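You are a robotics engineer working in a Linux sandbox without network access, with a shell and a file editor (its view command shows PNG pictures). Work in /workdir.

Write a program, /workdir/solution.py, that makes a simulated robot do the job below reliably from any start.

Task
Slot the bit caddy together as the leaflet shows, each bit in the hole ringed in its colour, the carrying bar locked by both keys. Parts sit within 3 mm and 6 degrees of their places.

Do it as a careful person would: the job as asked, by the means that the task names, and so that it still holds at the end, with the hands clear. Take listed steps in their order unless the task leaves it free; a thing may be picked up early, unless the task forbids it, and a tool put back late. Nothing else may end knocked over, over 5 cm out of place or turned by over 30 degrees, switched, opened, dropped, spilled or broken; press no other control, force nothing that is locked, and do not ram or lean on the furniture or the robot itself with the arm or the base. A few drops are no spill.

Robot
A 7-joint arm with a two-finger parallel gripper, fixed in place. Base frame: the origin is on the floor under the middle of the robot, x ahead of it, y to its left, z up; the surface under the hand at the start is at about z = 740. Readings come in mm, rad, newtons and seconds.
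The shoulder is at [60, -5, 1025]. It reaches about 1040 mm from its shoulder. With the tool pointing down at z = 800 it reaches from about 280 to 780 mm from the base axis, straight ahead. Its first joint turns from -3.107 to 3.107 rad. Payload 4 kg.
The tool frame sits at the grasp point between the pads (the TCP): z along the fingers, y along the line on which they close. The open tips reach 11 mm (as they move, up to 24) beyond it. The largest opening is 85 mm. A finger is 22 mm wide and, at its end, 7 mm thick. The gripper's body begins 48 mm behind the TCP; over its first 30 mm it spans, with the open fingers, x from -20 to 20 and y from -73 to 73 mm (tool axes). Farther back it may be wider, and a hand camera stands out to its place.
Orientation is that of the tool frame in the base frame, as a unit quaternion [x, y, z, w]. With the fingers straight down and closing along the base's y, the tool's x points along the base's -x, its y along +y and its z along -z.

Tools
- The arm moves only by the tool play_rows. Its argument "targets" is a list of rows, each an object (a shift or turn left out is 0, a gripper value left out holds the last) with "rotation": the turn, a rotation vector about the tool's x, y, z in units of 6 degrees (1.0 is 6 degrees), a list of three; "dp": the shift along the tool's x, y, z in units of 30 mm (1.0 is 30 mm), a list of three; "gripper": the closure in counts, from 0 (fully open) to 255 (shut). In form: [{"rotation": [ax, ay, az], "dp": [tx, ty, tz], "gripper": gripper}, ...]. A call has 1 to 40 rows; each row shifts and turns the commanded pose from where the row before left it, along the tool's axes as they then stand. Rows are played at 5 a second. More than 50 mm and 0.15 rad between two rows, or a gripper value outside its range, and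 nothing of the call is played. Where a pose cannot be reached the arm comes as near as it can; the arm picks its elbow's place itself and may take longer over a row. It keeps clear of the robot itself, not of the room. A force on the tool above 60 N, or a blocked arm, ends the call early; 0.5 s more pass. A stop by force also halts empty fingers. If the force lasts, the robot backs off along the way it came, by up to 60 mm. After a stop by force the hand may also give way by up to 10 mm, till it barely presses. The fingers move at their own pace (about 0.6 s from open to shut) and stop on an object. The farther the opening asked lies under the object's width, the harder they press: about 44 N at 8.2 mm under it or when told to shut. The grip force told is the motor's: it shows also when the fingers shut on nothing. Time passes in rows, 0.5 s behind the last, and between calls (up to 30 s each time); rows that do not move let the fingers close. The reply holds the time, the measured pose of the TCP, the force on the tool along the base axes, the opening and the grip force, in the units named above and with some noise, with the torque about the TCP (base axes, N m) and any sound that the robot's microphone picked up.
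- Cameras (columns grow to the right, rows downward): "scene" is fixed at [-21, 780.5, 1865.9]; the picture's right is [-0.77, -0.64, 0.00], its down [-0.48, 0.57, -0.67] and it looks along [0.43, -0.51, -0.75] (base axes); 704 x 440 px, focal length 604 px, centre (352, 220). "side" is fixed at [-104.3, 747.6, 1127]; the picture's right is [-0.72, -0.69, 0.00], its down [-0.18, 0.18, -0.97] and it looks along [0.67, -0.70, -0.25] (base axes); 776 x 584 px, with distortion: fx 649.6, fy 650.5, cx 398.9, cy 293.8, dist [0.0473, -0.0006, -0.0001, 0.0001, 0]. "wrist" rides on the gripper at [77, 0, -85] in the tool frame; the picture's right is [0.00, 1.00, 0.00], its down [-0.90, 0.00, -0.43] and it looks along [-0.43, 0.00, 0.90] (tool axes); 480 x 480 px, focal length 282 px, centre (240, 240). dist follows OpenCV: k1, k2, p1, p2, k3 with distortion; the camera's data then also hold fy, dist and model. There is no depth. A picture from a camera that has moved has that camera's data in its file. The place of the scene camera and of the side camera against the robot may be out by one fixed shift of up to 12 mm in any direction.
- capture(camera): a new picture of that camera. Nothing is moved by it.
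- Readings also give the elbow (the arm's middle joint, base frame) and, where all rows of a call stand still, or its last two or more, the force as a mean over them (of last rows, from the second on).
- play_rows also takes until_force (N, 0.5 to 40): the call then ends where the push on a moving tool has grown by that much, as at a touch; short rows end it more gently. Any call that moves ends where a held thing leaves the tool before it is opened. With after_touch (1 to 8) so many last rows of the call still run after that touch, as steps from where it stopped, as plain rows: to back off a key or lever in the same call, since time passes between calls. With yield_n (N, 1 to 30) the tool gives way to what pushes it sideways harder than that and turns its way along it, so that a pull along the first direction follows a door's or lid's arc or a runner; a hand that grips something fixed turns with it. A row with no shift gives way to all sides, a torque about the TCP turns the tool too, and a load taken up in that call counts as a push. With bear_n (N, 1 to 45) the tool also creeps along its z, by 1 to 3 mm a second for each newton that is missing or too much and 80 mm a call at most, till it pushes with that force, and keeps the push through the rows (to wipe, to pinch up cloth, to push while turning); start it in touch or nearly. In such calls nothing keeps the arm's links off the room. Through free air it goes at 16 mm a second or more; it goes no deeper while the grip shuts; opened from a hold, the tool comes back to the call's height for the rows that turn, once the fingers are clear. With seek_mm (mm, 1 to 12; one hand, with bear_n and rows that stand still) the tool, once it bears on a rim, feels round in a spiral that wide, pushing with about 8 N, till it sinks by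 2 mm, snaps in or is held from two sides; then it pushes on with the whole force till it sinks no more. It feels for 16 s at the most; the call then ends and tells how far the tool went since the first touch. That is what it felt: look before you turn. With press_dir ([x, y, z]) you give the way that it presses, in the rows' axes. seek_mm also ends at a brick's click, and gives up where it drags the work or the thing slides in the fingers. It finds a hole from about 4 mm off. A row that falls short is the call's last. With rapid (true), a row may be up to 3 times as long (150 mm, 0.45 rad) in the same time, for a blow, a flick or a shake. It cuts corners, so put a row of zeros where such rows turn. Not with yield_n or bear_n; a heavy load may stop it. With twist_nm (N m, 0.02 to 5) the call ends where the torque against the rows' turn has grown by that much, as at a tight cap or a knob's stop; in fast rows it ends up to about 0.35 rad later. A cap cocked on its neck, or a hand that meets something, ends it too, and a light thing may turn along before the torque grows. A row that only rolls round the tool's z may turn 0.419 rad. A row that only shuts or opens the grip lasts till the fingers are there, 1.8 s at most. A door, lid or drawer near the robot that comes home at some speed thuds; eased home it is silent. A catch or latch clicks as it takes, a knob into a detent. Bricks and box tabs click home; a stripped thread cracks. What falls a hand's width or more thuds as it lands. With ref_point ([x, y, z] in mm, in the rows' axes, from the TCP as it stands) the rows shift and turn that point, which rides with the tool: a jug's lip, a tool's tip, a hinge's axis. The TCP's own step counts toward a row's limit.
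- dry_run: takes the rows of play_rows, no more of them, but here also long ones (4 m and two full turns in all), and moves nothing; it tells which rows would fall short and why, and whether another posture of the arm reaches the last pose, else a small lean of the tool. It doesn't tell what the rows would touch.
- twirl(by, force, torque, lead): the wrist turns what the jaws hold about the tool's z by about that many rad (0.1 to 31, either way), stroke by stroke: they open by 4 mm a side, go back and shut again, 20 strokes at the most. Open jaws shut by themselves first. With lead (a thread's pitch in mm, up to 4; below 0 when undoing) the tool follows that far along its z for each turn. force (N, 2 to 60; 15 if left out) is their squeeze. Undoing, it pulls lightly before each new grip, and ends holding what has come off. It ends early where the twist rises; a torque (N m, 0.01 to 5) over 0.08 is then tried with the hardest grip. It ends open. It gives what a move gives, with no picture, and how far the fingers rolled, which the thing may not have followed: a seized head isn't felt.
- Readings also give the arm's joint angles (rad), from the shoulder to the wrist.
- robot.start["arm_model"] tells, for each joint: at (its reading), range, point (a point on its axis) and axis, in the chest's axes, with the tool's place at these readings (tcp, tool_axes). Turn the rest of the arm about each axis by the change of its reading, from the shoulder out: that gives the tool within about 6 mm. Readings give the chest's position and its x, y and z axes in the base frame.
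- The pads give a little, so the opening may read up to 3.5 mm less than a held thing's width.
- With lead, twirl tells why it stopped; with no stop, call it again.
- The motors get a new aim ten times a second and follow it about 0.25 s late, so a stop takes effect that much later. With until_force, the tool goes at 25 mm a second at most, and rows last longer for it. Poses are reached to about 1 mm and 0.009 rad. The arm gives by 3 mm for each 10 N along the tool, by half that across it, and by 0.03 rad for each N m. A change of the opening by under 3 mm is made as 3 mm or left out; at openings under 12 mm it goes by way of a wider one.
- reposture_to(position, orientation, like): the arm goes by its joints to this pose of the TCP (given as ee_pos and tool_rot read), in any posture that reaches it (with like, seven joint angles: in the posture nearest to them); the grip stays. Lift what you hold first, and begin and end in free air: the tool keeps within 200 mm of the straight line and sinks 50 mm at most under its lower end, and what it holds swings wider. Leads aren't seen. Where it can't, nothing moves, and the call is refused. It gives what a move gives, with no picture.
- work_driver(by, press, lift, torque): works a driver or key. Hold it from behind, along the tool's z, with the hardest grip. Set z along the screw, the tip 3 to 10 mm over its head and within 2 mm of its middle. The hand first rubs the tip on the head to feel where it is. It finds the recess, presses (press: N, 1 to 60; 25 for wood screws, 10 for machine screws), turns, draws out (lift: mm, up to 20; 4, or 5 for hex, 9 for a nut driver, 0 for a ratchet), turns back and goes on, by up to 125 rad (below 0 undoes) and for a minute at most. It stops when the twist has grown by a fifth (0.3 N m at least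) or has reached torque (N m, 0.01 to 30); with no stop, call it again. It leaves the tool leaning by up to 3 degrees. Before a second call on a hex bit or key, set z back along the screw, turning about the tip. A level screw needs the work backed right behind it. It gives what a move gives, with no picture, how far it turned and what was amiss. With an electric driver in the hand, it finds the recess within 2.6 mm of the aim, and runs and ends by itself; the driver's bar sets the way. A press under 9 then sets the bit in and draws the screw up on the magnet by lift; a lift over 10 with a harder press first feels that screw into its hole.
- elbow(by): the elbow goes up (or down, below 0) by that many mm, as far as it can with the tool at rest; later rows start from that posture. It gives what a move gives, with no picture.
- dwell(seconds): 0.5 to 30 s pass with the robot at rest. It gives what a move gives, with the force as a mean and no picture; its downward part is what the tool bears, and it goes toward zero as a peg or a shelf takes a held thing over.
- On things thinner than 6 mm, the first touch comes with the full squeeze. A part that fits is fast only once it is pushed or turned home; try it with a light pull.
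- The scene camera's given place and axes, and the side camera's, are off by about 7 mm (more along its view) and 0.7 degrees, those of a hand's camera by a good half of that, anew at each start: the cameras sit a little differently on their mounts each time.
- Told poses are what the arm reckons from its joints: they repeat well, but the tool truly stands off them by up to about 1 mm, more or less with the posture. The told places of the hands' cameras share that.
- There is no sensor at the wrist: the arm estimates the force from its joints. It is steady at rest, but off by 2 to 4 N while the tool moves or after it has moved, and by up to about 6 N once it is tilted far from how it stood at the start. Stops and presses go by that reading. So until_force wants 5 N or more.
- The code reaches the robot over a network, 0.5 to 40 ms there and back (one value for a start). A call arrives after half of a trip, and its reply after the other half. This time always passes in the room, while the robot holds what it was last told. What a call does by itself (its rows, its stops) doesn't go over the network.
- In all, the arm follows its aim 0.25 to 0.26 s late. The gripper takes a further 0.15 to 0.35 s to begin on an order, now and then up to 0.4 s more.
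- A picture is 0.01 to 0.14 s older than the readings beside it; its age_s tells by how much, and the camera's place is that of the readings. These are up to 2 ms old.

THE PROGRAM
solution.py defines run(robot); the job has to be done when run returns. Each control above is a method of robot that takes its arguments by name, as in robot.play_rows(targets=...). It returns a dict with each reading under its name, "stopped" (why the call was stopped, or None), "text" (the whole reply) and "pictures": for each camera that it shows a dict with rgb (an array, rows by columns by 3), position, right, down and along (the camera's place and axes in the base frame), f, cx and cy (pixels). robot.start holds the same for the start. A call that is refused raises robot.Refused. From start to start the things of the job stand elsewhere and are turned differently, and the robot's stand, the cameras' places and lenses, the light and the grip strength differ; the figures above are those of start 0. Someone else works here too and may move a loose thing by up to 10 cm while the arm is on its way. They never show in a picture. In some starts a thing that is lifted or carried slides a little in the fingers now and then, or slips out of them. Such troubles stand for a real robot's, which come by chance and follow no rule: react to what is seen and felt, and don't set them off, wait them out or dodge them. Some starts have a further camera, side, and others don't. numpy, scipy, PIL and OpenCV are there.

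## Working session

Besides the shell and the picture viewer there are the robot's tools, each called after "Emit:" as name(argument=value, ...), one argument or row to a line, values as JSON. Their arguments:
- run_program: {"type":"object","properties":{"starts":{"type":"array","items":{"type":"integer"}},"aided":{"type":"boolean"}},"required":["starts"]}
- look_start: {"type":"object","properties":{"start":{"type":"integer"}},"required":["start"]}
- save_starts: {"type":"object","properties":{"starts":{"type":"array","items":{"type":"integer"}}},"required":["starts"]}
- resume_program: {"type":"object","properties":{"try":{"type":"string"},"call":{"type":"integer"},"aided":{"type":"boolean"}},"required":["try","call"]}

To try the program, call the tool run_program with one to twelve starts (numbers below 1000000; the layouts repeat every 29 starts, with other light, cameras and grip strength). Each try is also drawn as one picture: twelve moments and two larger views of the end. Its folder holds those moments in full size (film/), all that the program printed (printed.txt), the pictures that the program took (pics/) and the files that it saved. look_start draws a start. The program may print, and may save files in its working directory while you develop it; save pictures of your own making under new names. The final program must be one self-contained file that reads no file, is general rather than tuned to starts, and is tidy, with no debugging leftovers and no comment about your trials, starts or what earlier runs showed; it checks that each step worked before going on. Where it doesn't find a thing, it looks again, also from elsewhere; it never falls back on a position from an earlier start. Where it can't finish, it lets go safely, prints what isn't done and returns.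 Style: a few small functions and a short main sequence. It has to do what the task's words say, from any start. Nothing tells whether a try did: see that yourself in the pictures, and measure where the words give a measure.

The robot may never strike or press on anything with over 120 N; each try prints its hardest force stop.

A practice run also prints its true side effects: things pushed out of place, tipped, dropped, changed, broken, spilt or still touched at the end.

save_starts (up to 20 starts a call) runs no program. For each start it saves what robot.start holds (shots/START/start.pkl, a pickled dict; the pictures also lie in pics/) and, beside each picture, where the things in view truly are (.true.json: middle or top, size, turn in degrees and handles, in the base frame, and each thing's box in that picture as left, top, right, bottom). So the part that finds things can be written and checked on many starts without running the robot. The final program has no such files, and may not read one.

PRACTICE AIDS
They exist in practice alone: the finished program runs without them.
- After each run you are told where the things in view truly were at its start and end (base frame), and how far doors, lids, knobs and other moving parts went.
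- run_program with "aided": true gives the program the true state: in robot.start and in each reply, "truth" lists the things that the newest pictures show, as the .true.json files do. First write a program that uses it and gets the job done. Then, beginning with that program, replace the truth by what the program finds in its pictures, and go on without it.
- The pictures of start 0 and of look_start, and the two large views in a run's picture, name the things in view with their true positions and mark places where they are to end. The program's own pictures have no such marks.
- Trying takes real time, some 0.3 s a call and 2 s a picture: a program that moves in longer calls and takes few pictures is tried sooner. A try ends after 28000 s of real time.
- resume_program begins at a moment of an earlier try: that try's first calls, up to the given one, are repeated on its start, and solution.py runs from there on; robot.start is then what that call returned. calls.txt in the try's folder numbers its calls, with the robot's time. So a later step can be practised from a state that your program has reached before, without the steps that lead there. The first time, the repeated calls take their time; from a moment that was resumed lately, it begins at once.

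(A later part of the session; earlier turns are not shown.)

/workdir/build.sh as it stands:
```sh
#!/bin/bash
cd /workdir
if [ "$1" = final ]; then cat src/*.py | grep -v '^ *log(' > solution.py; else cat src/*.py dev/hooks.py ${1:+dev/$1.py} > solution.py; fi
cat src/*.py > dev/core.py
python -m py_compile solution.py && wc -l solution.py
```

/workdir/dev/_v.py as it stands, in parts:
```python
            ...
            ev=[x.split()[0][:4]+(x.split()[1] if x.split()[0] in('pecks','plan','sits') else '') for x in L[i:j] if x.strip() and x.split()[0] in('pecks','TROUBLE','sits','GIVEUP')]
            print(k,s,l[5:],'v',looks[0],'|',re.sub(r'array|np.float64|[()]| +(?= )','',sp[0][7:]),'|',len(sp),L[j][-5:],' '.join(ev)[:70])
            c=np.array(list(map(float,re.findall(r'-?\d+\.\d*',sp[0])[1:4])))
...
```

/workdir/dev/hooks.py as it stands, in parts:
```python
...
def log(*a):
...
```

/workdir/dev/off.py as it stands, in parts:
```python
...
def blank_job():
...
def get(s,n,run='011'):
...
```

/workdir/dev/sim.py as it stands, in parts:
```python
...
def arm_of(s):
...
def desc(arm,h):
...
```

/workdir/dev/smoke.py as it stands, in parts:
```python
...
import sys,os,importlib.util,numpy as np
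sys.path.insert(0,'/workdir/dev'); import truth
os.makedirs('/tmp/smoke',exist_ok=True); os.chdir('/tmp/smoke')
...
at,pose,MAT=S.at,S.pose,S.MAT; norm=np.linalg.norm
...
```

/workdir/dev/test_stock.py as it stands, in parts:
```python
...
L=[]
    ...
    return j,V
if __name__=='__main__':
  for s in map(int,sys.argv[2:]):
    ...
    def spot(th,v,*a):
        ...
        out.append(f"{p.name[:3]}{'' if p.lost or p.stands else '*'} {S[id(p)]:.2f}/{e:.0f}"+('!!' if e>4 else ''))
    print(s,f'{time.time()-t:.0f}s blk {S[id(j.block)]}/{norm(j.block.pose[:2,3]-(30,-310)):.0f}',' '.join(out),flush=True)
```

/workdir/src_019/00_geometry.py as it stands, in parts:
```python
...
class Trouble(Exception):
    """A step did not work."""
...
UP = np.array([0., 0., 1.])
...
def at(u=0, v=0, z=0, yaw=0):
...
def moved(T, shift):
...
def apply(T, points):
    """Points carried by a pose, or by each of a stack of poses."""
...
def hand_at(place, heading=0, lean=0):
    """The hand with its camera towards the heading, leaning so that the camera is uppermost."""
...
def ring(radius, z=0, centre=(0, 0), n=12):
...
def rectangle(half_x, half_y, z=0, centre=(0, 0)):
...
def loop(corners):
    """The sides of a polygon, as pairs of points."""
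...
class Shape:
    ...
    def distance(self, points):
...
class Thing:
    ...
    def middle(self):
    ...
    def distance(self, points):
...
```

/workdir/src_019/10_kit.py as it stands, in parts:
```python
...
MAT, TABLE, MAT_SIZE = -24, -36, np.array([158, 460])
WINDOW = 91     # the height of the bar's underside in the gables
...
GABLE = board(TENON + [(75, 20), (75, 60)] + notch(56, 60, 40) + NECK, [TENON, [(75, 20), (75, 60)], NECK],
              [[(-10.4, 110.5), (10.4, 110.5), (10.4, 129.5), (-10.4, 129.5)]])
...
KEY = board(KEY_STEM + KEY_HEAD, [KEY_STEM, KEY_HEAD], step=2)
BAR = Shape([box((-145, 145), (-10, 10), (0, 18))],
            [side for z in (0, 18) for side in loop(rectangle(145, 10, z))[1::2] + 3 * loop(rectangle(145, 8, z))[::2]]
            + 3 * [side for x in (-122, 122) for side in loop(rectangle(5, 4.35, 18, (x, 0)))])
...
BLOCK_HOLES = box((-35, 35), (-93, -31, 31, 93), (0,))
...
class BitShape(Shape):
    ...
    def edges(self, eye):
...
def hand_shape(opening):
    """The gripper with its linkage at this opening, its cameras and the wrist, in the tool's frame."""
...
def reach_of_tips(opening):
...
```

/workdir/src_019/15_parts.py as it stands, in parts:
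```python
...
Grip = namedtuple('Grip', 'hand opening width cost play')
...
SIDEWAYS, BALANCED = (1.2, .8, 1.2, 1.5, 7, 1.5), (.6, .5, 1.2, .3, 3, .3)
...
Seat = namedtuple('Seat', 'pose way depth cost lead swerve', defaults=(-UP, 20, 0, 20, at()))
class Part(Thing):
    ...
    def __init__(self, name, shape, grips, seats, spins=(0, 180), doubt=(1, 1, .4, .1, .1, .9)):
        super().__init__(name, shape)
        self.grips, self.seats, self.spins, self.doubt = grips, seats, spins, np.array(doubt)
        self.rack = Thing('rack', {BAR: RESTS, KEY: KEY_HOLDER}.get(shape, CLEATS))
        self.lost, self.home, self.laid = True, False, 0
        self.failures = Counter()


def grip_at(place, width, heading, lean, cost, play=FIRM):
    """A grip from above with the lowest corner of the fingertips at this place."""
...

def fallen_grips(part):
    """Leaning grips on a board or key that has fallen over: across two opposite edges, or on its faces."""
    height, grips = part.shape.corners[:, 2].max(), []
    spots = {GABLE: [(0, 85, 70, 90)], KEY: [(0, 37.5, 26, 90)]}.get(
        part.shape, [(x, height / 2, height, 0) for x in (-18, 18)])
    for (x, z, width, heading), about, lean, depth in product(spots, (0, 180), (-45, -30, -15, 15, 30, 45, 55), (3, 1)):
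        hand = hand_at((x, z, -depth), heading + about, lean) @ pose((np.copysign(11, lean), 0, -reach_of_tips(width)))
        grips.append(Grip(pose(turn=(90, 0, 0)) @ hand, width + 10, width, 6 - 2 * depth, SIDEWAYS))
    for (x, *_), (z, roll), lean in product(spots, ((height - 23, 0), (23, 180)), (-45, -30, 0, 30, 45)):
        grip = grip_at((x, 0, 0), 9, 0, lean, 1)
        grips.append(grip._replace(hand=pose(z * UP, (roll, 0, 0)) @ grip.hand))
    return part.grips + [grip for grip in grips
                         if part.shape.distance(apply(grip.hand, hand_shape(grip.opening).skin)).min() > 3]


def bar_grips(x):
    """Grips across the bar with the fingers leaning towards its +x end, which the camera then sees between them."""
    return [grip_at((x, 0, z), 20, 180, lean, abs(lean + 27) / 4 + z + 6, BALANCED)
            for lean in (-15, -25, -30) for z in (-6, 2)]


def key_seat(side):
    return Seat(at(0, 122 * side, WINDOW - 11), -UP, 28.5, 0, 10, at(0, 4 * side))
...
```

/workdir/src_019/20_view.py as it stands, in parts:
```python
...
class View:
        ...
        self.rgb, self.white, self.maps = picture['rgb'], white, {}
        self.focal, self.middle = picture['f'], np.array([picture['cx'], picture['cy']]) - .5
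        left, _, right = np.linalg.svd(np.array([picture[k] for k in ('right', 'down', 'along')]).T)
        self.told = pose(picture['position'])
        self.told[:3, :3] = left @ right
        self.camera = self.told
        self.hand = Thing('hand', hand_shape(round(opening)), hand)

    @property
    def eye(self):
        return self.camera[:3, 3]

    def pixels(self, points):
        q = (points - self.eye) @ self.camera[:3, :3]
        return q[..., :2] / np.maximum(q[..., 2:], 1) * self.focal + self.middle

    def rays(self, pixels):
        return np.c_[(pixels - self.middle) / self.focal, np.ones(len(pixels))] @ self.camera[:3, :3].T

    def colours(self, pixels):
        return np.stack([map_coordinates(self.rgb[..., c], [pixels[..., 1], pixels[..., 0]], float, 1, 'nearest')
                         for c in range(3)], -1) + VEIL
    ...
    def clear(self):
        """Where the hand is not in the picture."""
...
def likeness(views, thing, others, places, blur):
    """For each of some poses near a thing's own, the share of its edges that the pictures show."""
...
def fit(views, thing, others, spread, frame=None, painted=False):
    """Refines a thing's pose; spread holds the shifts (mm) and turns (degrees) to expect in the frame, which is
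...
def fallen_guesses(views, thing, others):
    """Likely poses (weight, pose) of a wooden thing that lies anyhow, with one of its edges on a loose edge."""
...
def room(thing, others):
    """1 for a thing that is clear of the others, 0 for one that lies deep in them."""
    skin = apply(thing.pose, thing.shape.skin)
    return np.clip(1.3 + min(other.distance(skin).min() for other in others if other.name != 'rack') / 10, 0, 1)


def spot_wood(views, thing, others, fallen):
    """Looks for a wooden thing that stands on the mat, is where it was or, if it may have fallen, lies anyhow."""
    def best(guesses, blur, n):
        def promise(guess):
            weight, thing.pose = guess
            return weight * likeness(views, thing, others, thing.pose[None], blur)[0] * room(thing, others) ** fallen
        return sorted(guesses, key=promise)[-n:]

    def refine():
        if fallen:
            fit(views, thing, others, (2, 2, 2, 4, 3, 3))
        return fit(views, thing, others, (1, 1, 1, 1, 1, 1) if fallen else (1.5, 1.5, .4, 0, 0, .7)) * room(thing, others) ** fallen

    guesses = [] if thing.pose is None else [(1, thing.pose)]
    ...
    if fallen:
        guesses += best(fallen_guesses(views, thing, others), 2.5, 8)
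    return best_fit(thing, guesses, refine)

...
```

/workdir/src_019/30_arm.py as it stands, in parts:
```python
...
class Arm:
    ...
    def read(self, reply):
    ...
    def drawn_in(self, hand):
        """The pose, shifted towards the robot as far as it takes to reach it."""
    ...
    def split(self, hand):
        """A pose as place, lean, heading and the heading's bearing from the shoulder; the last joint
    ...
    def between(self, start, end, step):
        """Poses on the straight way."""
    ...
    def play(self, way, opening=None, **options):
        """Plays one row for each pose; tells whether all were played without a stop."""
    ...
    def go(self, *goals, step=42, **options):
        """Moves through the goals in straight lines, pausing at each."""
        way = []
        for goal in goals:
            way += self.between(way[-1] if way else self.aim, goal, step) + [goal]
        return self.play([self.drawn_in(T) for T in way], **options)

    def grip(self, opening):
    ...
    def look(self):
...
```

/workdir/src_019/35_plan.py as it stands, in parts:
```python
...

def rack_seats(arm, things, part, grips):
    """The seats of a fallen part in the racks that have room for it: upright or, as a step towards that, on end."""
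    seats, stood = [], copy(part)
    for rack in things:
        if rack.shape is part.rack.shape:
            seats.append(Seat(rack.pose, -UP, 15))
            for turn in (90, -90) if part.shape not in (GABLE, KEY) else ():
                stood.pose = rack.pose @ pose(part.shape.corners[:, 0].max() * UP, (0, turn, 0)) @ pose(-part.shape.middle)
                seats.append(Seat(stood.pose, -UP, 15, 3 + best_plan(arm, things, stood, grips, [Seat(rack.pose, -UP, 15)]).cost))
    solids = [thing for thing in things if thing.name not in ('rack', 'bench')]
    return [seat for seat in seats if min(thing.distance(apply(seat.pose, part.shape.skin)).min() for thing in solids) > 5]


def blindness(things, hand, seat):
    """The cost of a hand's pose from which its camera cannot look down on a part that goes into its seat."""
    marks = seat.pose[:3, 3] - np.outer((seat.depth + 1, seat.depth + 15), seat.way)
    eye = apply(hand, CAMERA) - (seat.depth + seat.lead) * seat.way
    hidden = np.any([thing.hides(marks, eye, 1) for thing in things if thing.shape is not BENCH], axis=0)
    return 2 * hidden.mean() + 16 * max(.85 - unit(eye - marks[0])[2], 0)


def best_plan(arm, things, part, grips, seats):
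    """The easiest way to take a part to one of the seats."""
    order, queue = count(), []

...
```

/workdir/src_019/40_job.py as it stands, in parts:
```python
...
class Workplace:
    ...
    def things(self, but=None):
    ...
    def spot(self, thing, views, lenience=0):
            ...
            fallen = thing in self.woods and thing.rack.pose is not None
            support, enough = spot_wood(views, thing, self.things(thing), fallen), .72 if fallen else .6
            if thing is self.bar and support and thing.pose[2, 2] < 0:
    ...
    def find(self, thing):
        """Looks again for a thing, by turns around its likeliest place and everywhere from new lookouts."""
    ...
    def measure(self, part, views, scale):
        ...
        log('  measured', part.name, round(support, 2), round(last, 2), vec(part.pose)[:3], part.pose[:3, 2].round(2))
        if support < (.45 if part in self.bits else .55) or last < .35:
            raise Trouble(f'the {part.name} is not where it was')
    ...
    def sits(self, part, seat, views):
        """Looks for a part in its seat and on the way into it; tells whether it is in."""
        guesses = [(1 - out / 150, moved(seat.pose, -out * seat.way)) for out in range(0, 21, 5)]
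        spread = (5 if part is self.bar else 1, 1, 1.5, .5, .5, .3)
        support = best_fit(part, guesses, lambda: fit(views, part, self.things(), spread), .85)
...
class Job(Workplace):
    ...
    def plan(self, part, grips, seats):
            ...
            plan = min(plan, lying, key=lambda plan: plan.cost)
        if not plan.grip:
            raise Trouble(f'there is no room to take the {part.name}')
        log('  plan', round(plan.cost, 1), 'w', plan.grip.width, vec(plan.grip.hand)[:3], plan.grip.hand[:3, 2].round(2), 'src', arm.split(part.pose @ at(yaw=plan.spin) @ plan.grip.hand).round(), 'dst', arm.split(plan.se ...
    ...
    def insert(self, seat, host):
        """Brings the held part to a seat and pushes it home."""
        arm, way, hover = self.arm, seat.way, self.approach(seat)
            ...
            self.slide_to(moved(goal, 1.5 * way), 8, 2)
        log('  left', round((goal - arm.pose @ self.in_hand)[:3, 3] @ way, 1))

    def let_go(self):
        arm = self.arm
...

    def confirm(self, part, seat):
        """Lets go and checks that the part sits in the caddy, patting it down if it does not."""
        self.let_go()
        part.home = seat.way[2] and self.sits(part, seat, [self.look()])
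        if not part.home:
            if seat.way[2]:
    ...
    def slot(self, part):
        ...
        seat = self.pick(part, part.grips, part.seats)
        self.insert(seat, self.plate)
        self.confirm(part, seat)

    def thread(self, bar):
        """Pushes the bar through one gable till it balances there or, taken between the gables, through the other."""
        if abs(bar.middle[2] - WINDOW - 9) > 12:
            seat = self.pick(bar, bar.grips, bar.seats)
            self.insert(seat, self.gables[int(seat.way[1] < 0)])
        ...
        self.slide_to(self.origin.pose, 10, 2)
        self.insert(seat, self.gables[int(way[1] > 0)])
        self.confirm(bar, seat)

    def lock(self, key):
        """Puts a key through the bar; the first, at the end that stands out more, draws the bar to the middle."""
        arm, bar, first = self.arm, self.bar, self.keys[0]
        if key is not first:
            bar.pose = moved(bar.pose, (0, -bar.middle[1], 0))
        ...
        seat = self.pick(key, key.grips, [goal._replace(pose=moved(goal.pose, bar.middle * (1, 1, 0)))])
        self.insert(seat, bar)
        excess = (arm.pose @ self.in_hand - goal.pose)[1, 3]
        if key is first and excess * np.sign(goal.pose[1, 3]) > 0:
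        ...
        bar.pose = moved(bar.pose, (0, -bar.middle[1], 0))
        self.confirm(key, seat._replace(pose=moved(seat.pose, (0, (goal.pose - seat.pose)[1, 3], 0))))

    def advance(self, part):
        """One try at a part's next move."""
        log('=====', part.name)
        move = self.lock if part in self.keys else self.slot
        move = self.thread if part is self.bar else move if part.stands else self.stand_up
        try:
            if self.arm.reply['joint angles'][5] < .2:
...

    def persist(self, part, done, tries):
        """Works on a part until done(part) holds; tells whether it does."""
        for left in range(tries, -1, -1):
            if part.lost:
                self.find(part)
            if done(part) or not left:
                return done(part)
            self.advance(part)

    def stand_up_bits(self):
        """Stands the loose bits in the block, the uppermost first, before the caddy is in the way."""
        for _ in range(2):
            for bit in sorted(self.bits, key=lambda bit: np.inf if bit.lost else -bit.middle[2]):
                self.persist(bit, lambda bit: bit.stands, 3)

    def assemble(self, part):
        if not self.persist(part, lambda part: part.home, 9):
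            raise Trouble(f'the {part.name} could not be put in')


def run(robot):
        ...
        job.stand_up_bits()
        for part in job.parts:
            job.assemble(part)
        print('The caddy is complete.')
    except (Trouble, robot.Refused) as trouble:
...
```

```bash
cd /workdir; cat > dev/_e.py <<'E'
import sys; sys.path.insert(0,'/workdir/dev'); from sub import sub
s=open('/workdir/src/15_parts.py').read()
a=s.index('def fallen_grips'); b=s.index('def bar_grips')
s=s[:a]+'''def fallen_grips(part):
    """Leaning grips all along a wooden part that has fallen: on its faces, or across two opposite edges."""
    skin, grips = part.shape.skin, []
    length, thickness, _ = 2 * skin.max(0)
    spots = [0] if part.shape in (GABLE, KEY) else [s * x for x in (18, 44, 68, 93, 126) for s in (-1, 1)]
    for x in (x for x in spots if abs(x) < length / 2 - 5):
        low, high = np.percentile(skin[abs(skin[:, 0] - x) < 11, 2], (0, 100))
        cost, depth = 1 + abs(x) / 25, min(23, .7 * (high - low))
        for (z, roll), lean in product(((high - depth, 0), (low + depth, 180)), (-45, -30, 0, 30, 45)):
            grip = grip_at((0, 0, 0), thickness, 0, lean, cost, BALANCED)
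            grips.append(grip._replace(hand=pose((x, 0, z), (roll, 0, 0)) @ grip.hand))
        z, width, heading = {GABLE: (85, 70, 90), KEY: (37.5, 26, 90)}.get(
            part.shape, ((low + high) / 2, round(high - low), 0))
        for about, lean, depth in product((0, 180), (-45, -30, -15, 15, 30, 45, 55), (3, 1)):
            hand = hand_at((x, z, -depth), heading + about, lean)
            hand = pose(turn=(90, 0, 0)) @ hand @ pose((np.copysign(11, lean), 0, -reach_of_tips(width)))
            grips.append(Grip(hand, width + 10, width, cost + 5 - 2 * depth, SIDEWAYS))
    return part.grips + [grip for grip in grips
                         if part.shape.distance(apply(grip.hand, hand_shape(round(grip.opening)).skin)).min() > 3]


'''+s[b:]
open('/workdir/src/15_parts.py','w').write(s)
s=open('/workdir/src/35_plan.py').read()
a=s.index('def rack_seats'); b=s.index('def blindness')
s=s[:a]+'''def rack_seats(arm, things, part, grips):
    """The seats of a fallen part in the racks that have room for it: upright or, as steps towards that,
    a long board on its end and the bar on an edge, from which it topples."""
    solids, seats, stood = [thing for thing in things if thing.name not in ('rack', 'bench')], [], copy(part)
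    faces = [grip for grip in grips if grip.width == 9 and grip.cost < 3 and abs(grip.hand[0, 2]) > .6]

    def free(place):
        return min(thing.distance(apply(place, part.shape.skin)).min() for thing in solids) > 5

    for rack in (thing.pose for thing in things if thing.shape is part.rack.shape and free(thing.pose)):
        seats.append(Seat(rack, -UP, 15 * (part.shape is not BAR)))
        for side in (1, -1):
            if part.shape is BAR:
                edge = pose((0, 10 * side, 0))
                seats.append(Seat(rack @ edge @ pose(turn=(-35 * side, 0, 0)) @ inv(edge), -UP, 0, 3))
            elif part.shape not in (GABLE, KEY):
                on_end = pose(part.shape.corners[:, 0].max() * UP, (0, 90 * side, 0)) @ pose(-part.shape.middle)
                stood.pose = rack @ on_end
                onward = best_plan(arm, things, stood, faces, [Seat(rack, -UP, 15)])
                seats.append(Seat(stood.pose, -UP, 15, 3 + onward.cost))
    return seats


'''+s[b:]
open('/workdir/src/35_plan.py','w').write(s)
sub('30_arm.py','''        way = []
        for goal in goals:
            way += self.between(way[-1] if way else self.aim, goal, step) + [goal]
        return self.play([self.drawn_in(T) for T in way], **options)
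''','''        way = [self.aim]
        for start, goal in zip((self.aim, *goals), goals):
            for hand in self.between(start, goal, step) + [goal]:
                way += self.between(way[-1], self.drawn_in(hand), 45)
        return self.play(way[1:], **options)
''')
sub('20_view.py','''    """1 for a thing that is clear of the others, 0 for one that lies deep in them."""
    skin = apply(thing.pose, thing.shape.skin)
    return np.clip(1.3 + min(other.distance(skin).min() for other in others if other.name != 'rack') / 10, 0, 1)
''','''    """1 for a thing that stands or is clear of the others, 0 for one that lies deep in them."""
    skin = apply(thing.pose, thing.shape.skin)
    gap = min(other.distance(skin).min() for other in others if other.name != 'rack')
    return np.clip(1.5 + gap / 10, int(thing.stands), 1)
''','''    """Looks for a wooden thing that stands on the mat, is where it was or, if it may have fallen, lies anyhow."""
    def best(guesses, blur, n):
        def promise(guess):
            weight, thing.pose = guess
            return weight * likeness(views, thing, others, thing.pose[None], blur)[0] * room(thing, others) ** fallen
        return sorted(guesses, key=promise)[-n:]

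    def refine():
        if fallen:
            fit(views, thing, others, (2, 2, 2, 4, 3, 3))
        return fit(views, thing, others, (1, 1, 1, 1, 1, 1) if fallen else (1.5, 1.5, .4, 0, 0, .7)) * room(thing, others) ** fallen
''','''    """Looks for a wooden thing that stands on the mat or is where it was; a fallen one may lie anyhow or in a seat."""
    def best(guesses, blur, n):
        def promise(guess):
            weight, thing.pose = guess
            return weight * likeness(views, thing, others, thing.pose[None], blur)[0] * room(thing, others)
        return sorted(guesses, key=promise)[-n:]

    def refine():
        if not fallen:
            return fit(views, thing, others, (1.5, 1.5, .4, 0, 0, .7))
        fit(views, thing, others, (2, 2, 2, 4, 3, 3))
        return fit(views, thing, others, [1] * 6) * room(thing, others)
''','''        guesses += best(fallen_guesses(views, thing, others), 2.5, 8)
''','''        guesses += [(1, seat.pose) for seat in thing.seats] + best(fallen_guesses(views, thing, others), 2.5, 8)
''')
sub('40_job.py',".72 if fallen else .6",".8 if fallen else .6",
"or last < .35:","or last < .48 - .05 * part.failures.total():",
'''        """Looks for a part in its seat and on the way into it; tells whether it is in."""
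        guesses = [(1 - out / 150, moved(seat.pose, -out * seat.way)) for out in range(0, 21, 5)]
''','''        """Looks for a part in its seat and on the way into it, level or with one end up; tells whether it is in."""
        slope = np.degrees(1 / part.shape.corners[:, 0].max())
        guesses = [(1 - out / 150, moved(seat.pose, -out * seat.way) @ pose(turn=(0, tilt * out * slope, 0)))
                   for tilt in ((0, 1, -1) if slope < 1 and seat.way[2] else (0,))
                   for out in (range(4, 13, 4) if tilt else range(0, 21, 5))]
''',
'''        """Brings the held part to a seat and pushes it home."""''','''        """Brings the held part to a seat and pushes it home; returns how much of its way seems to be left."""''',
'''        log('  left', round((goal - arm.pose @ self.in_hand)[:3, 3] @ way, 1))
''','''        log('  left', round((goal - arm.pose @ self.in_hand)[:3, 3] @ way, 1))
        return (goal - arm.pose @ self.in_hand)[:3, 3] @ way
''',
'''    def confirm(self, part, seat):
        """Lets go and checks that the part sits in the caddy, patting it down if it does not."""
        self.let_go()
        part.home = seat.way[2] and self.sits(part, seat, [self.look()])
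''','''    def confirm(self, part, seat, left):
        """Lets go and checks that the part sits in the caddy; in any doubt, pats it down and looks from all sides."""
        self.let_go()
        part.home = seat.way[2] and abs(left) < 2.5 and self.sits(part, seat, [self.look()])
''',
'''        self.insert(seat, self.plate)
        self.confirm(part, seat)
''','''        self.confirm(part, seat, self.insert(seat, self.plate))
''',
'''        self.insert(seat, self.gables[int(way[1] > 0)])
        self.confirm(bar, seat)
''','''        self.confirm(bar, seat, self.insert(seat, self.gables[int(way[1] > 0)]))
''',
'''        self.insert(seat, bar)
''','''        left = self.insert(seat, bar)
''',
"(0, (goal.pose - seat.pose)[1, 3], 0))))","(0, (goal.pose - seat.pose)[1, 3], 0))), left)",
'''        if abs(bar.middle[2] - WINDOW - 9) > 12:
''','''        if not self.threaded:
''',
'''    def thread(self, bar):
''','''    @property
    def threaded(self):
        return abs(self.bar.middle[0]) < 8 and abs(self.bar.middle[2] - WINDOW - 9) < 12

    def thread(self, bar):
''',
'''        move = self.lock if part in self.keys else self.slot
        move = self.thread if part is self.bar else move if part.stands else self.stand_up
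''','''        move = self.thread if part is self.bar else self.lock if part in self.keys else self.slot
        if (part.cramped or not part.stands) and not (part is self.bar and self.threaded):
            move = self.stand_up
''',
'''        if not plan.grip:
            raise''','''        part.cramped = not plan.grip
        if part.cramped:
            raise''')
sub('15_parts.py',"self.lost, self.home, self.laid = True, False, 0","self.lost, self.cramped, self.home, self.laid = True, False, False, 0")
E
python dev/_e.py; ./build.sh t3; OMP_NUM_THREADS=1 python dev/smoke.py 3 | tail -3; time OMP_NUM_THREADS=1 python -c "
import sys; sys.path.insert(0,'dev'); sys.argv=['x','0']; exec(open('dev/test_fall.py').read())"
```

```text
1679 solution.py
The caddy is complete.
end 1058 ['gab', 'gab', 'ten', 'sid', 'sid', 'div', 'div', 'div', 'bla', 'pur', 'blu', 'gre', 'red', 'ora', 'yel', 'whi', 'bar', 'key', 'key']
0 gable 0 4w70:h120/l45/r-281>h90/l45/r-257 0s
0 gable 1 NONE[0, 0] 0s
0 tenon 2 13w60:h-100/l15/r-204>h-90/l75/r-281 3w9:h0/l45/r-271>h-90/l45/r-68 3s
0 side  3 9w40:h70/l15/r-190>h90/l75/r-261 4w9:h0/l45/r-210>h180/l45/r-228 3s
0 side  4 9w40:h-80/l15/r-218>h0/l75/r-259 4w9:h-90/l45/r-87>h0/l45/r-279 3s
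0 divid 5 9w40:h10/l30/r-86>h90/l60/r-254 4w9:h0/l45/r-223>h-90/l45/r-93 5s
0 divid 5 22w40:h185/l15/r-22>h-90/l75/r-276 4w9:h0/l45/r-273>h-90/l45/r-93 5s
0 divid 7 11w40:h-30/l30/r-80>h90/l60/r-257 4w9:h0/l45/r-223>h-90/l45/r-93 7s
0 key 17 7w26:h-70/l45/r-430>h-90/l45/r-135 0s
0 key 17 NONE[0] 0s
0 key 18 NONE[0] 0s
0 key 18 NONE[0] 0s
real	0m27.714s
user	0m26.096s
sys	0m1.612s
```

```bash
cd /workdir; cat > dev/test_drop.py <<'E'
from test_stock import *
import sim
from sim import arm_of, desc
def rebuild(s,n,run='019'):
    V=[get(s,k,run)[0] for k in range(n,n+4)]
    j=blank_job(); W=V[0].d['things']; j.arm=arm_of(s); j.arm.base=V[0].d['base']; j.block.pose=at(30,-310,MAT)
    racks=[p for nm,p in W if nm=='rack']; used=[]
    for p,r in zip(j.woods,racks): p.rack.pose=r
    rest=[(nm,p) for nm,p in W if nm not in('rack','bench','plate','block')]
    for p in j.parts:
        if rest and rest[0][0]==p.name: p.pose=rest.pop(0)[1]; p.lost=False
    return j,V
if __name__=='__main__':
  for a in sys.argv[1:]:
    s,n=map(int,a.split(':')); j,V=rebuild(s,n)
    tag=glob.glob(f'/workdir/runs/019_start{s}/v{n:03d}*')[0].split('_')[-1][:-4]
    p=max([q for q in j.woods if q.name.startswith(tag)],key=lambda q:q.pose[2,3]-200*q.stands*(min([norm((q.pose-T)[:3,3]) for T in [q.rack.pose]+[z.pose for z in q.seats]])<3)); t=time.time()
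    L.clear(); j.spot(p,V); out=[L[-1][7:].replace('array','').replace('np.float64','')]
    for _ in range(3):
        if p.stands or p.lost: break
        g=fallen_grips(p); S=rack_seats(j.arm,j.things(p),p,g)
        try: pl=j.plan(p,g,S)
        except Trouble: out.append('NONE'+str([round(s.cost) if s.cost<99 else 'inf' for s in S])); break
        out.append(f"{pl.cost:.0f}w{pl.grip.width:.0f}x{pl.grip.hand[0,3]:.0f}:{desc(j.arm,p.pose@at(yaw=pl.spin)@pl.grip.hand)}>{desc(j.arm,pl.seat.pose@pl.grip.hand)}"); p.pose=pl.seat.pose
        if not pl.seat.depth: break
    print(a,' '.join(out),f'{time.time()-t:.0f}s',flush=True)
E
cd dev; (OMP_NUM_THREADS=1 python test_drop.py 322:63 326:38 329:62 329:96 > /tmp/1.txt 2>&1 &  OMP_NUM_THREADS=1 python test_drop.py 336:76 336:133 337:35 338:28 339:33 > /tmp/2.txt 2>&1; wait); cat /tmp/1.txt /tmp/2.txt
```

```text
322:63 divider 0.93 (([-43.08, 185.25, -19.27]), ([-0.14, -0.96,  0.26]), (-7.15)) NONE[0, 'inf', 8, 0, 'inf', 7, 0, 'inf', 'inf', 0, 'inf', 6, 0, 'inf', 7, 0, 'inf', 19, 0, 'inf', 12] 20s
326:38 bar 1.0 (([-91.63, -83.54, -17.25]), ([-0.62,  0.01,  0.78]), (-87.58)) NONE[0, 3, 3] 20s
329:62 divider 0.77 (([-116.8 ,    7.51,  -25.51]), ([ 0.11, -0.  ,  0.99]), (89.87)) 21s
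329:96 divider 0.89 (([-85.37,  80.56,  34.4 ]), ([-0.18, -0.98, -0.08]), (9.54)) 8w40x10:h-10/l22/r-222>h0/l45/r-252 4w9x-1:h90/l45/r-156>h-90/l45/r-93 26s
336:76 divider 0.94 (([-65.11, 268.87,  -3.97]), ([ 0.01,  1.  , -0.02]), (-0.4)) NONE[0, 'inf', 8, 0, 'inf', 8, 0, 'inf', 'inf', 0, 'inf', 6, 0, 'inf', 6, 0, 'inf', 'inf', 0, 'inf', 19] 19s
336:133 divider 0.98 (([ 0.08, 55.6 ,  0.67]), ([-0.01, -0.  ,  1.  ]), (-0.0)) 19s
337:35 bar 0.93 (([-112.63,  -85.16,   -0.37]), ([-0.38,  0.88,  0.29]), (-139.06)) 22w18x135:h28/l34/r-42>h-66/l66/r-395 22s
338:28 bar 0.96 (([-106.71,  -58.39,  -16.32]), ([0.57, 0.01, 0.82]), (87.06)) NONE[0, 3, 3] 19s
339:33 side rail 0.93 (([ 14.82, 163.41, -20.51]), ([-0.02, -0.7 ,  0.72]), (165.54)) 19w9x-93:h179/l44/r-166>h0/l0/r-294 27s
```

```bash
cd /workdir; cat > dev/_e.py <<'E'
import sys; sys.path.insert(0,'/workdir/dev'); from sub import sub
sub('15_parts.py','''        cost, depth = 1 + abs(x) / 25, min(23, .7 * (high - low))
        for (z, roll), lean in product(((high - depth, 0), (low + depth, 180)), (-45, -30, 0, 30, 45)):
            grip = grip_at((0, 0, 0), thickness, 0, lean, cost, BALANCED)
            grips.append(grip._replace(hand=pose((x, 0, z), (roll, 0, 0)) @ grip.hand))
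''','''        cost = 1 + abs(x) / 25
        for (z, roll), lean in product(((high, 0), (low, 180)), (-45, -30, 0, 30, 45)):
            for depth, room, extra in ((min(23, .7 * (high - low)), 12, 0), (7, 5, 7)):
                hand = pose((x, 0, z), (roll, 0, 0)) @ grip_at(-depth * UP, thickness, 0, lean, 0).hand
                grips.append(Grip(hand, thickness + room, thickness, cost + extra, BALANCED))
''',"skin)).min() > 3]","skin)).min() > 2]")
sub('40_job.py','''    def persist(self, part, done, tries):
        """Works on a part until done(part) holds; tells whether it does."""
        for left in range(tries, -1, -1):
            if part.lost:
                self.find(part)
            if done(part) or not left:
                return done(part)
            self.advance(part)

    def stand_up_bits(self):
        """Stands the loose bits in the block, the uppermost first, before the caddy is in the way."""
        for _ in range(2):
            for bit in sorted(self.bits, key=lambda bit: np.inf if bit.lost else -bit.middle[2]):
                self.persist(bit, lambda bit: bit.stands, 3)

    def assemble(self, part):
        if not self.persist(part, lambda part: part.home, 9):
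            raise Trouble(f'the {part.name} could not be put in')
''','''    def persist(self, parts, done, rounds):
        """Works on some parts until done(part) holds; one that resists waits till the others are out of its way."""
        for _, part, _ in product(range(rounds), parts, range(3)):
            if not done(part):
                self.advance(part)
            if part.lost:
                self.find(part)

    def stand_up_bits(self):
        """Stands the loose bits in the block, the uppermost first, before the caddy is in the way."""
        self.persist(sorted(self.bits, key=lambda bit: -bit.middle[2]), lambda bit: bit.stands, 2)

    def assemble(self, name):
        parts = [part for part in self.parts if part.name == name]
        self.persist(parts, lambda part: part.home, 4)
        if not all(part.home for part in parts):
            raise Trouble(f'the {name} could not be put in')
''','''        for part in job.parts:
            job.assemble(part)
''','''        for name in dict.fromkeys(part.name for part in job.parts):
            job.assemble(name)
''',
'''        arm, bar, first = self.arm, self.bar, self.keys[0]
''','''        arm, bar, first = self.arm, self.bar, next((other for other in self.keys if other.home), key)
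''')
E
python dev/_e.py; ./build.sh t3; OMP_NUM_THREADS=1 python dev/smoke.py 3 | tail -3; cd dev; (OMP_NUM_THREADS=1 python test_drop.py 322:63 326:38 > /tmp/1.txt 2>&1 &  OMP_NUM_THREADS=1 python test_drop.py 336:76 338:28 > /tmp/2.txt 2>&1; wait); cat /tmp/1.txt /tmp/2.txt
```

```text
1679 solution.py
The caddy is complete.
end 1058 ['gab', 'gab', 'ten', 'sid', 'sid', 'div', 'div', 'div', 'bla', 'pur', 'blu', 'gre', 'red', 'ora', 'yel', 'whi', 'bar', 'key', 'key']
322:63 divider 0.93 (([-43.08, 185.25, -19.27]), ([-0.14, -0.96,  0.26]), (-7.15)) NONE[0, 'inf', 8, 0, 'inf', 7, 0, 'inf', 'inf', 0, 'inf', 6, 0, 'inf', 7, 0, 'inf', 19, 0, 'inf', 12] 20s
326:38 bar 1.0 (([-91.63, -83.54, -17.25]), ([-0.62,  0.01,  0.78]), (-87.58)) 15w20x30:h-81/l47/r-322>h-90/l30/r-294 20s
336:76 divider 0.94 (([-65.11, 268.87,  -3.97]), ([ 0.01,  1.  , -0.02]), (-0.4)) NONE[0, 'inf', 8, 0, 'inf', 8, 0, 'inf', 'inf', 0, 'inf', 6, 0, 'inf', 6, 0, 'inf', 'inf', 0, 'inf', 19] 20s
338:28 bar 0.96 (([-106.71,  -58.39,  -16.32]), ([0.57, 0.01, 0.82]), (87.06)) NONE[0, 3, 3] 20s
```

```bash
cd /workdir; ./build.sh final; awk 'length>120{print FILENAME":"FNR": "$0}' solution.py; python -m pyflakes solution.py 2>/dev/null
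sed -i 's/^def assemble(self, part):/def assemble_(self, part):/' dev/t5.py; cat dev/t4.py | head -30
```

```text
1594 solution.py
solution.py:232:               loop(rectangle(55, 120, 24)) + [side for hole in BLOCK_HOLES for side in loop(ring(4.6, 24, hole, 16))], 6)

_stock = Job.take_stock
NOM=[at(-55,370,MAT),at(-55,425,MAT),at(133,0,MAT,90),at(70,310,MAT,90),at(130,310,MAT,90),at(-55,209,MAT),at(-55,262,MAT),at(-55,315,MAT)]+[None]*8+[at(-133,0,-14,90),at(-105,-250,MAT),at(-105,-320,MAT)]
def take_stock(self):
    STATE['tag'] = 'survey'; _stock(self); bad = []
    for p in self.parts:
        if p in self.bits:
            c = STATE['truth'].get(p.name + ' boring bit')
            e = 99 if p.lost else norm(apply(p.pose, 43.5 * UP) - apply(self.arm.base, c[-1])) if c else -1
        else: e = 99 if p.lost else min(norm((p.pose - T)[:3, 3]) for q, T in zip(self.parts, NOM) if q.name == p.name)
        if e > 4: bad.append(f'{p.name} {e:.0f}')
    log('STOCK', bad)
    if bad: print('STOCK', bad)
    if any(b.split()[0] not in BITS for b in bad):
        for p, T in zip(self.parts, NOM):
            if T is not None: p.pose, p.lost, p.rack.pose = T, False, T
Job.take_stock = take_stock
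_run = run
def run(robot):
    STATE['tag'] = 'cal'
    try: _run(robot)
    except Exception: log(traceback.format_exc()); print('crash', traceback.format_exc()[-300:])
Job.stand_up_bits = lambda self: None
_assemble = Job.assemble
def assemble(self, part):
    if part.name in ('gable', 'bar', 'key'): _assemble(self, part)
Job.assemble = assemble
```

```bash
cd /workdir; cat > dev/_e.py <<'E'
import sys; sys.path.insert(0,'/workdir/dev'); from sub import sub
sub('10_kit.py','''              loop(rectangle(55, 120, 24)) + [side for hole in BLOCK_HOLES for side in loop(ring(4.6, 24, hole, 16))], 6)''',
'''              loop(rectangle(55, 120, 24))
              + [side for hole in BLOCK_HOLES for side in loop(ring(4.6, 24, hole, 16))], 6)''')
E
python dev/_e.py; ./build.sh t3; OMP_NUM_THREADS=1 python dev/smoke.py 7 | tail -2; rm -rf src_020; cp -r src src_020; df -h /workdir | tail -1
```

```text
1680 solution.py
The caddy is complete.
end 1063 ['gab', 'gab', 'ten', 'sid', 'sid', 'div', 'div', 'div', 'bla', 'pur', 'blu', 'gre', 'red', 'ora', 'yel', 'whi', 'bar', 'key', 'key']
/dev/vda        252G   11G   71G  14% /
```

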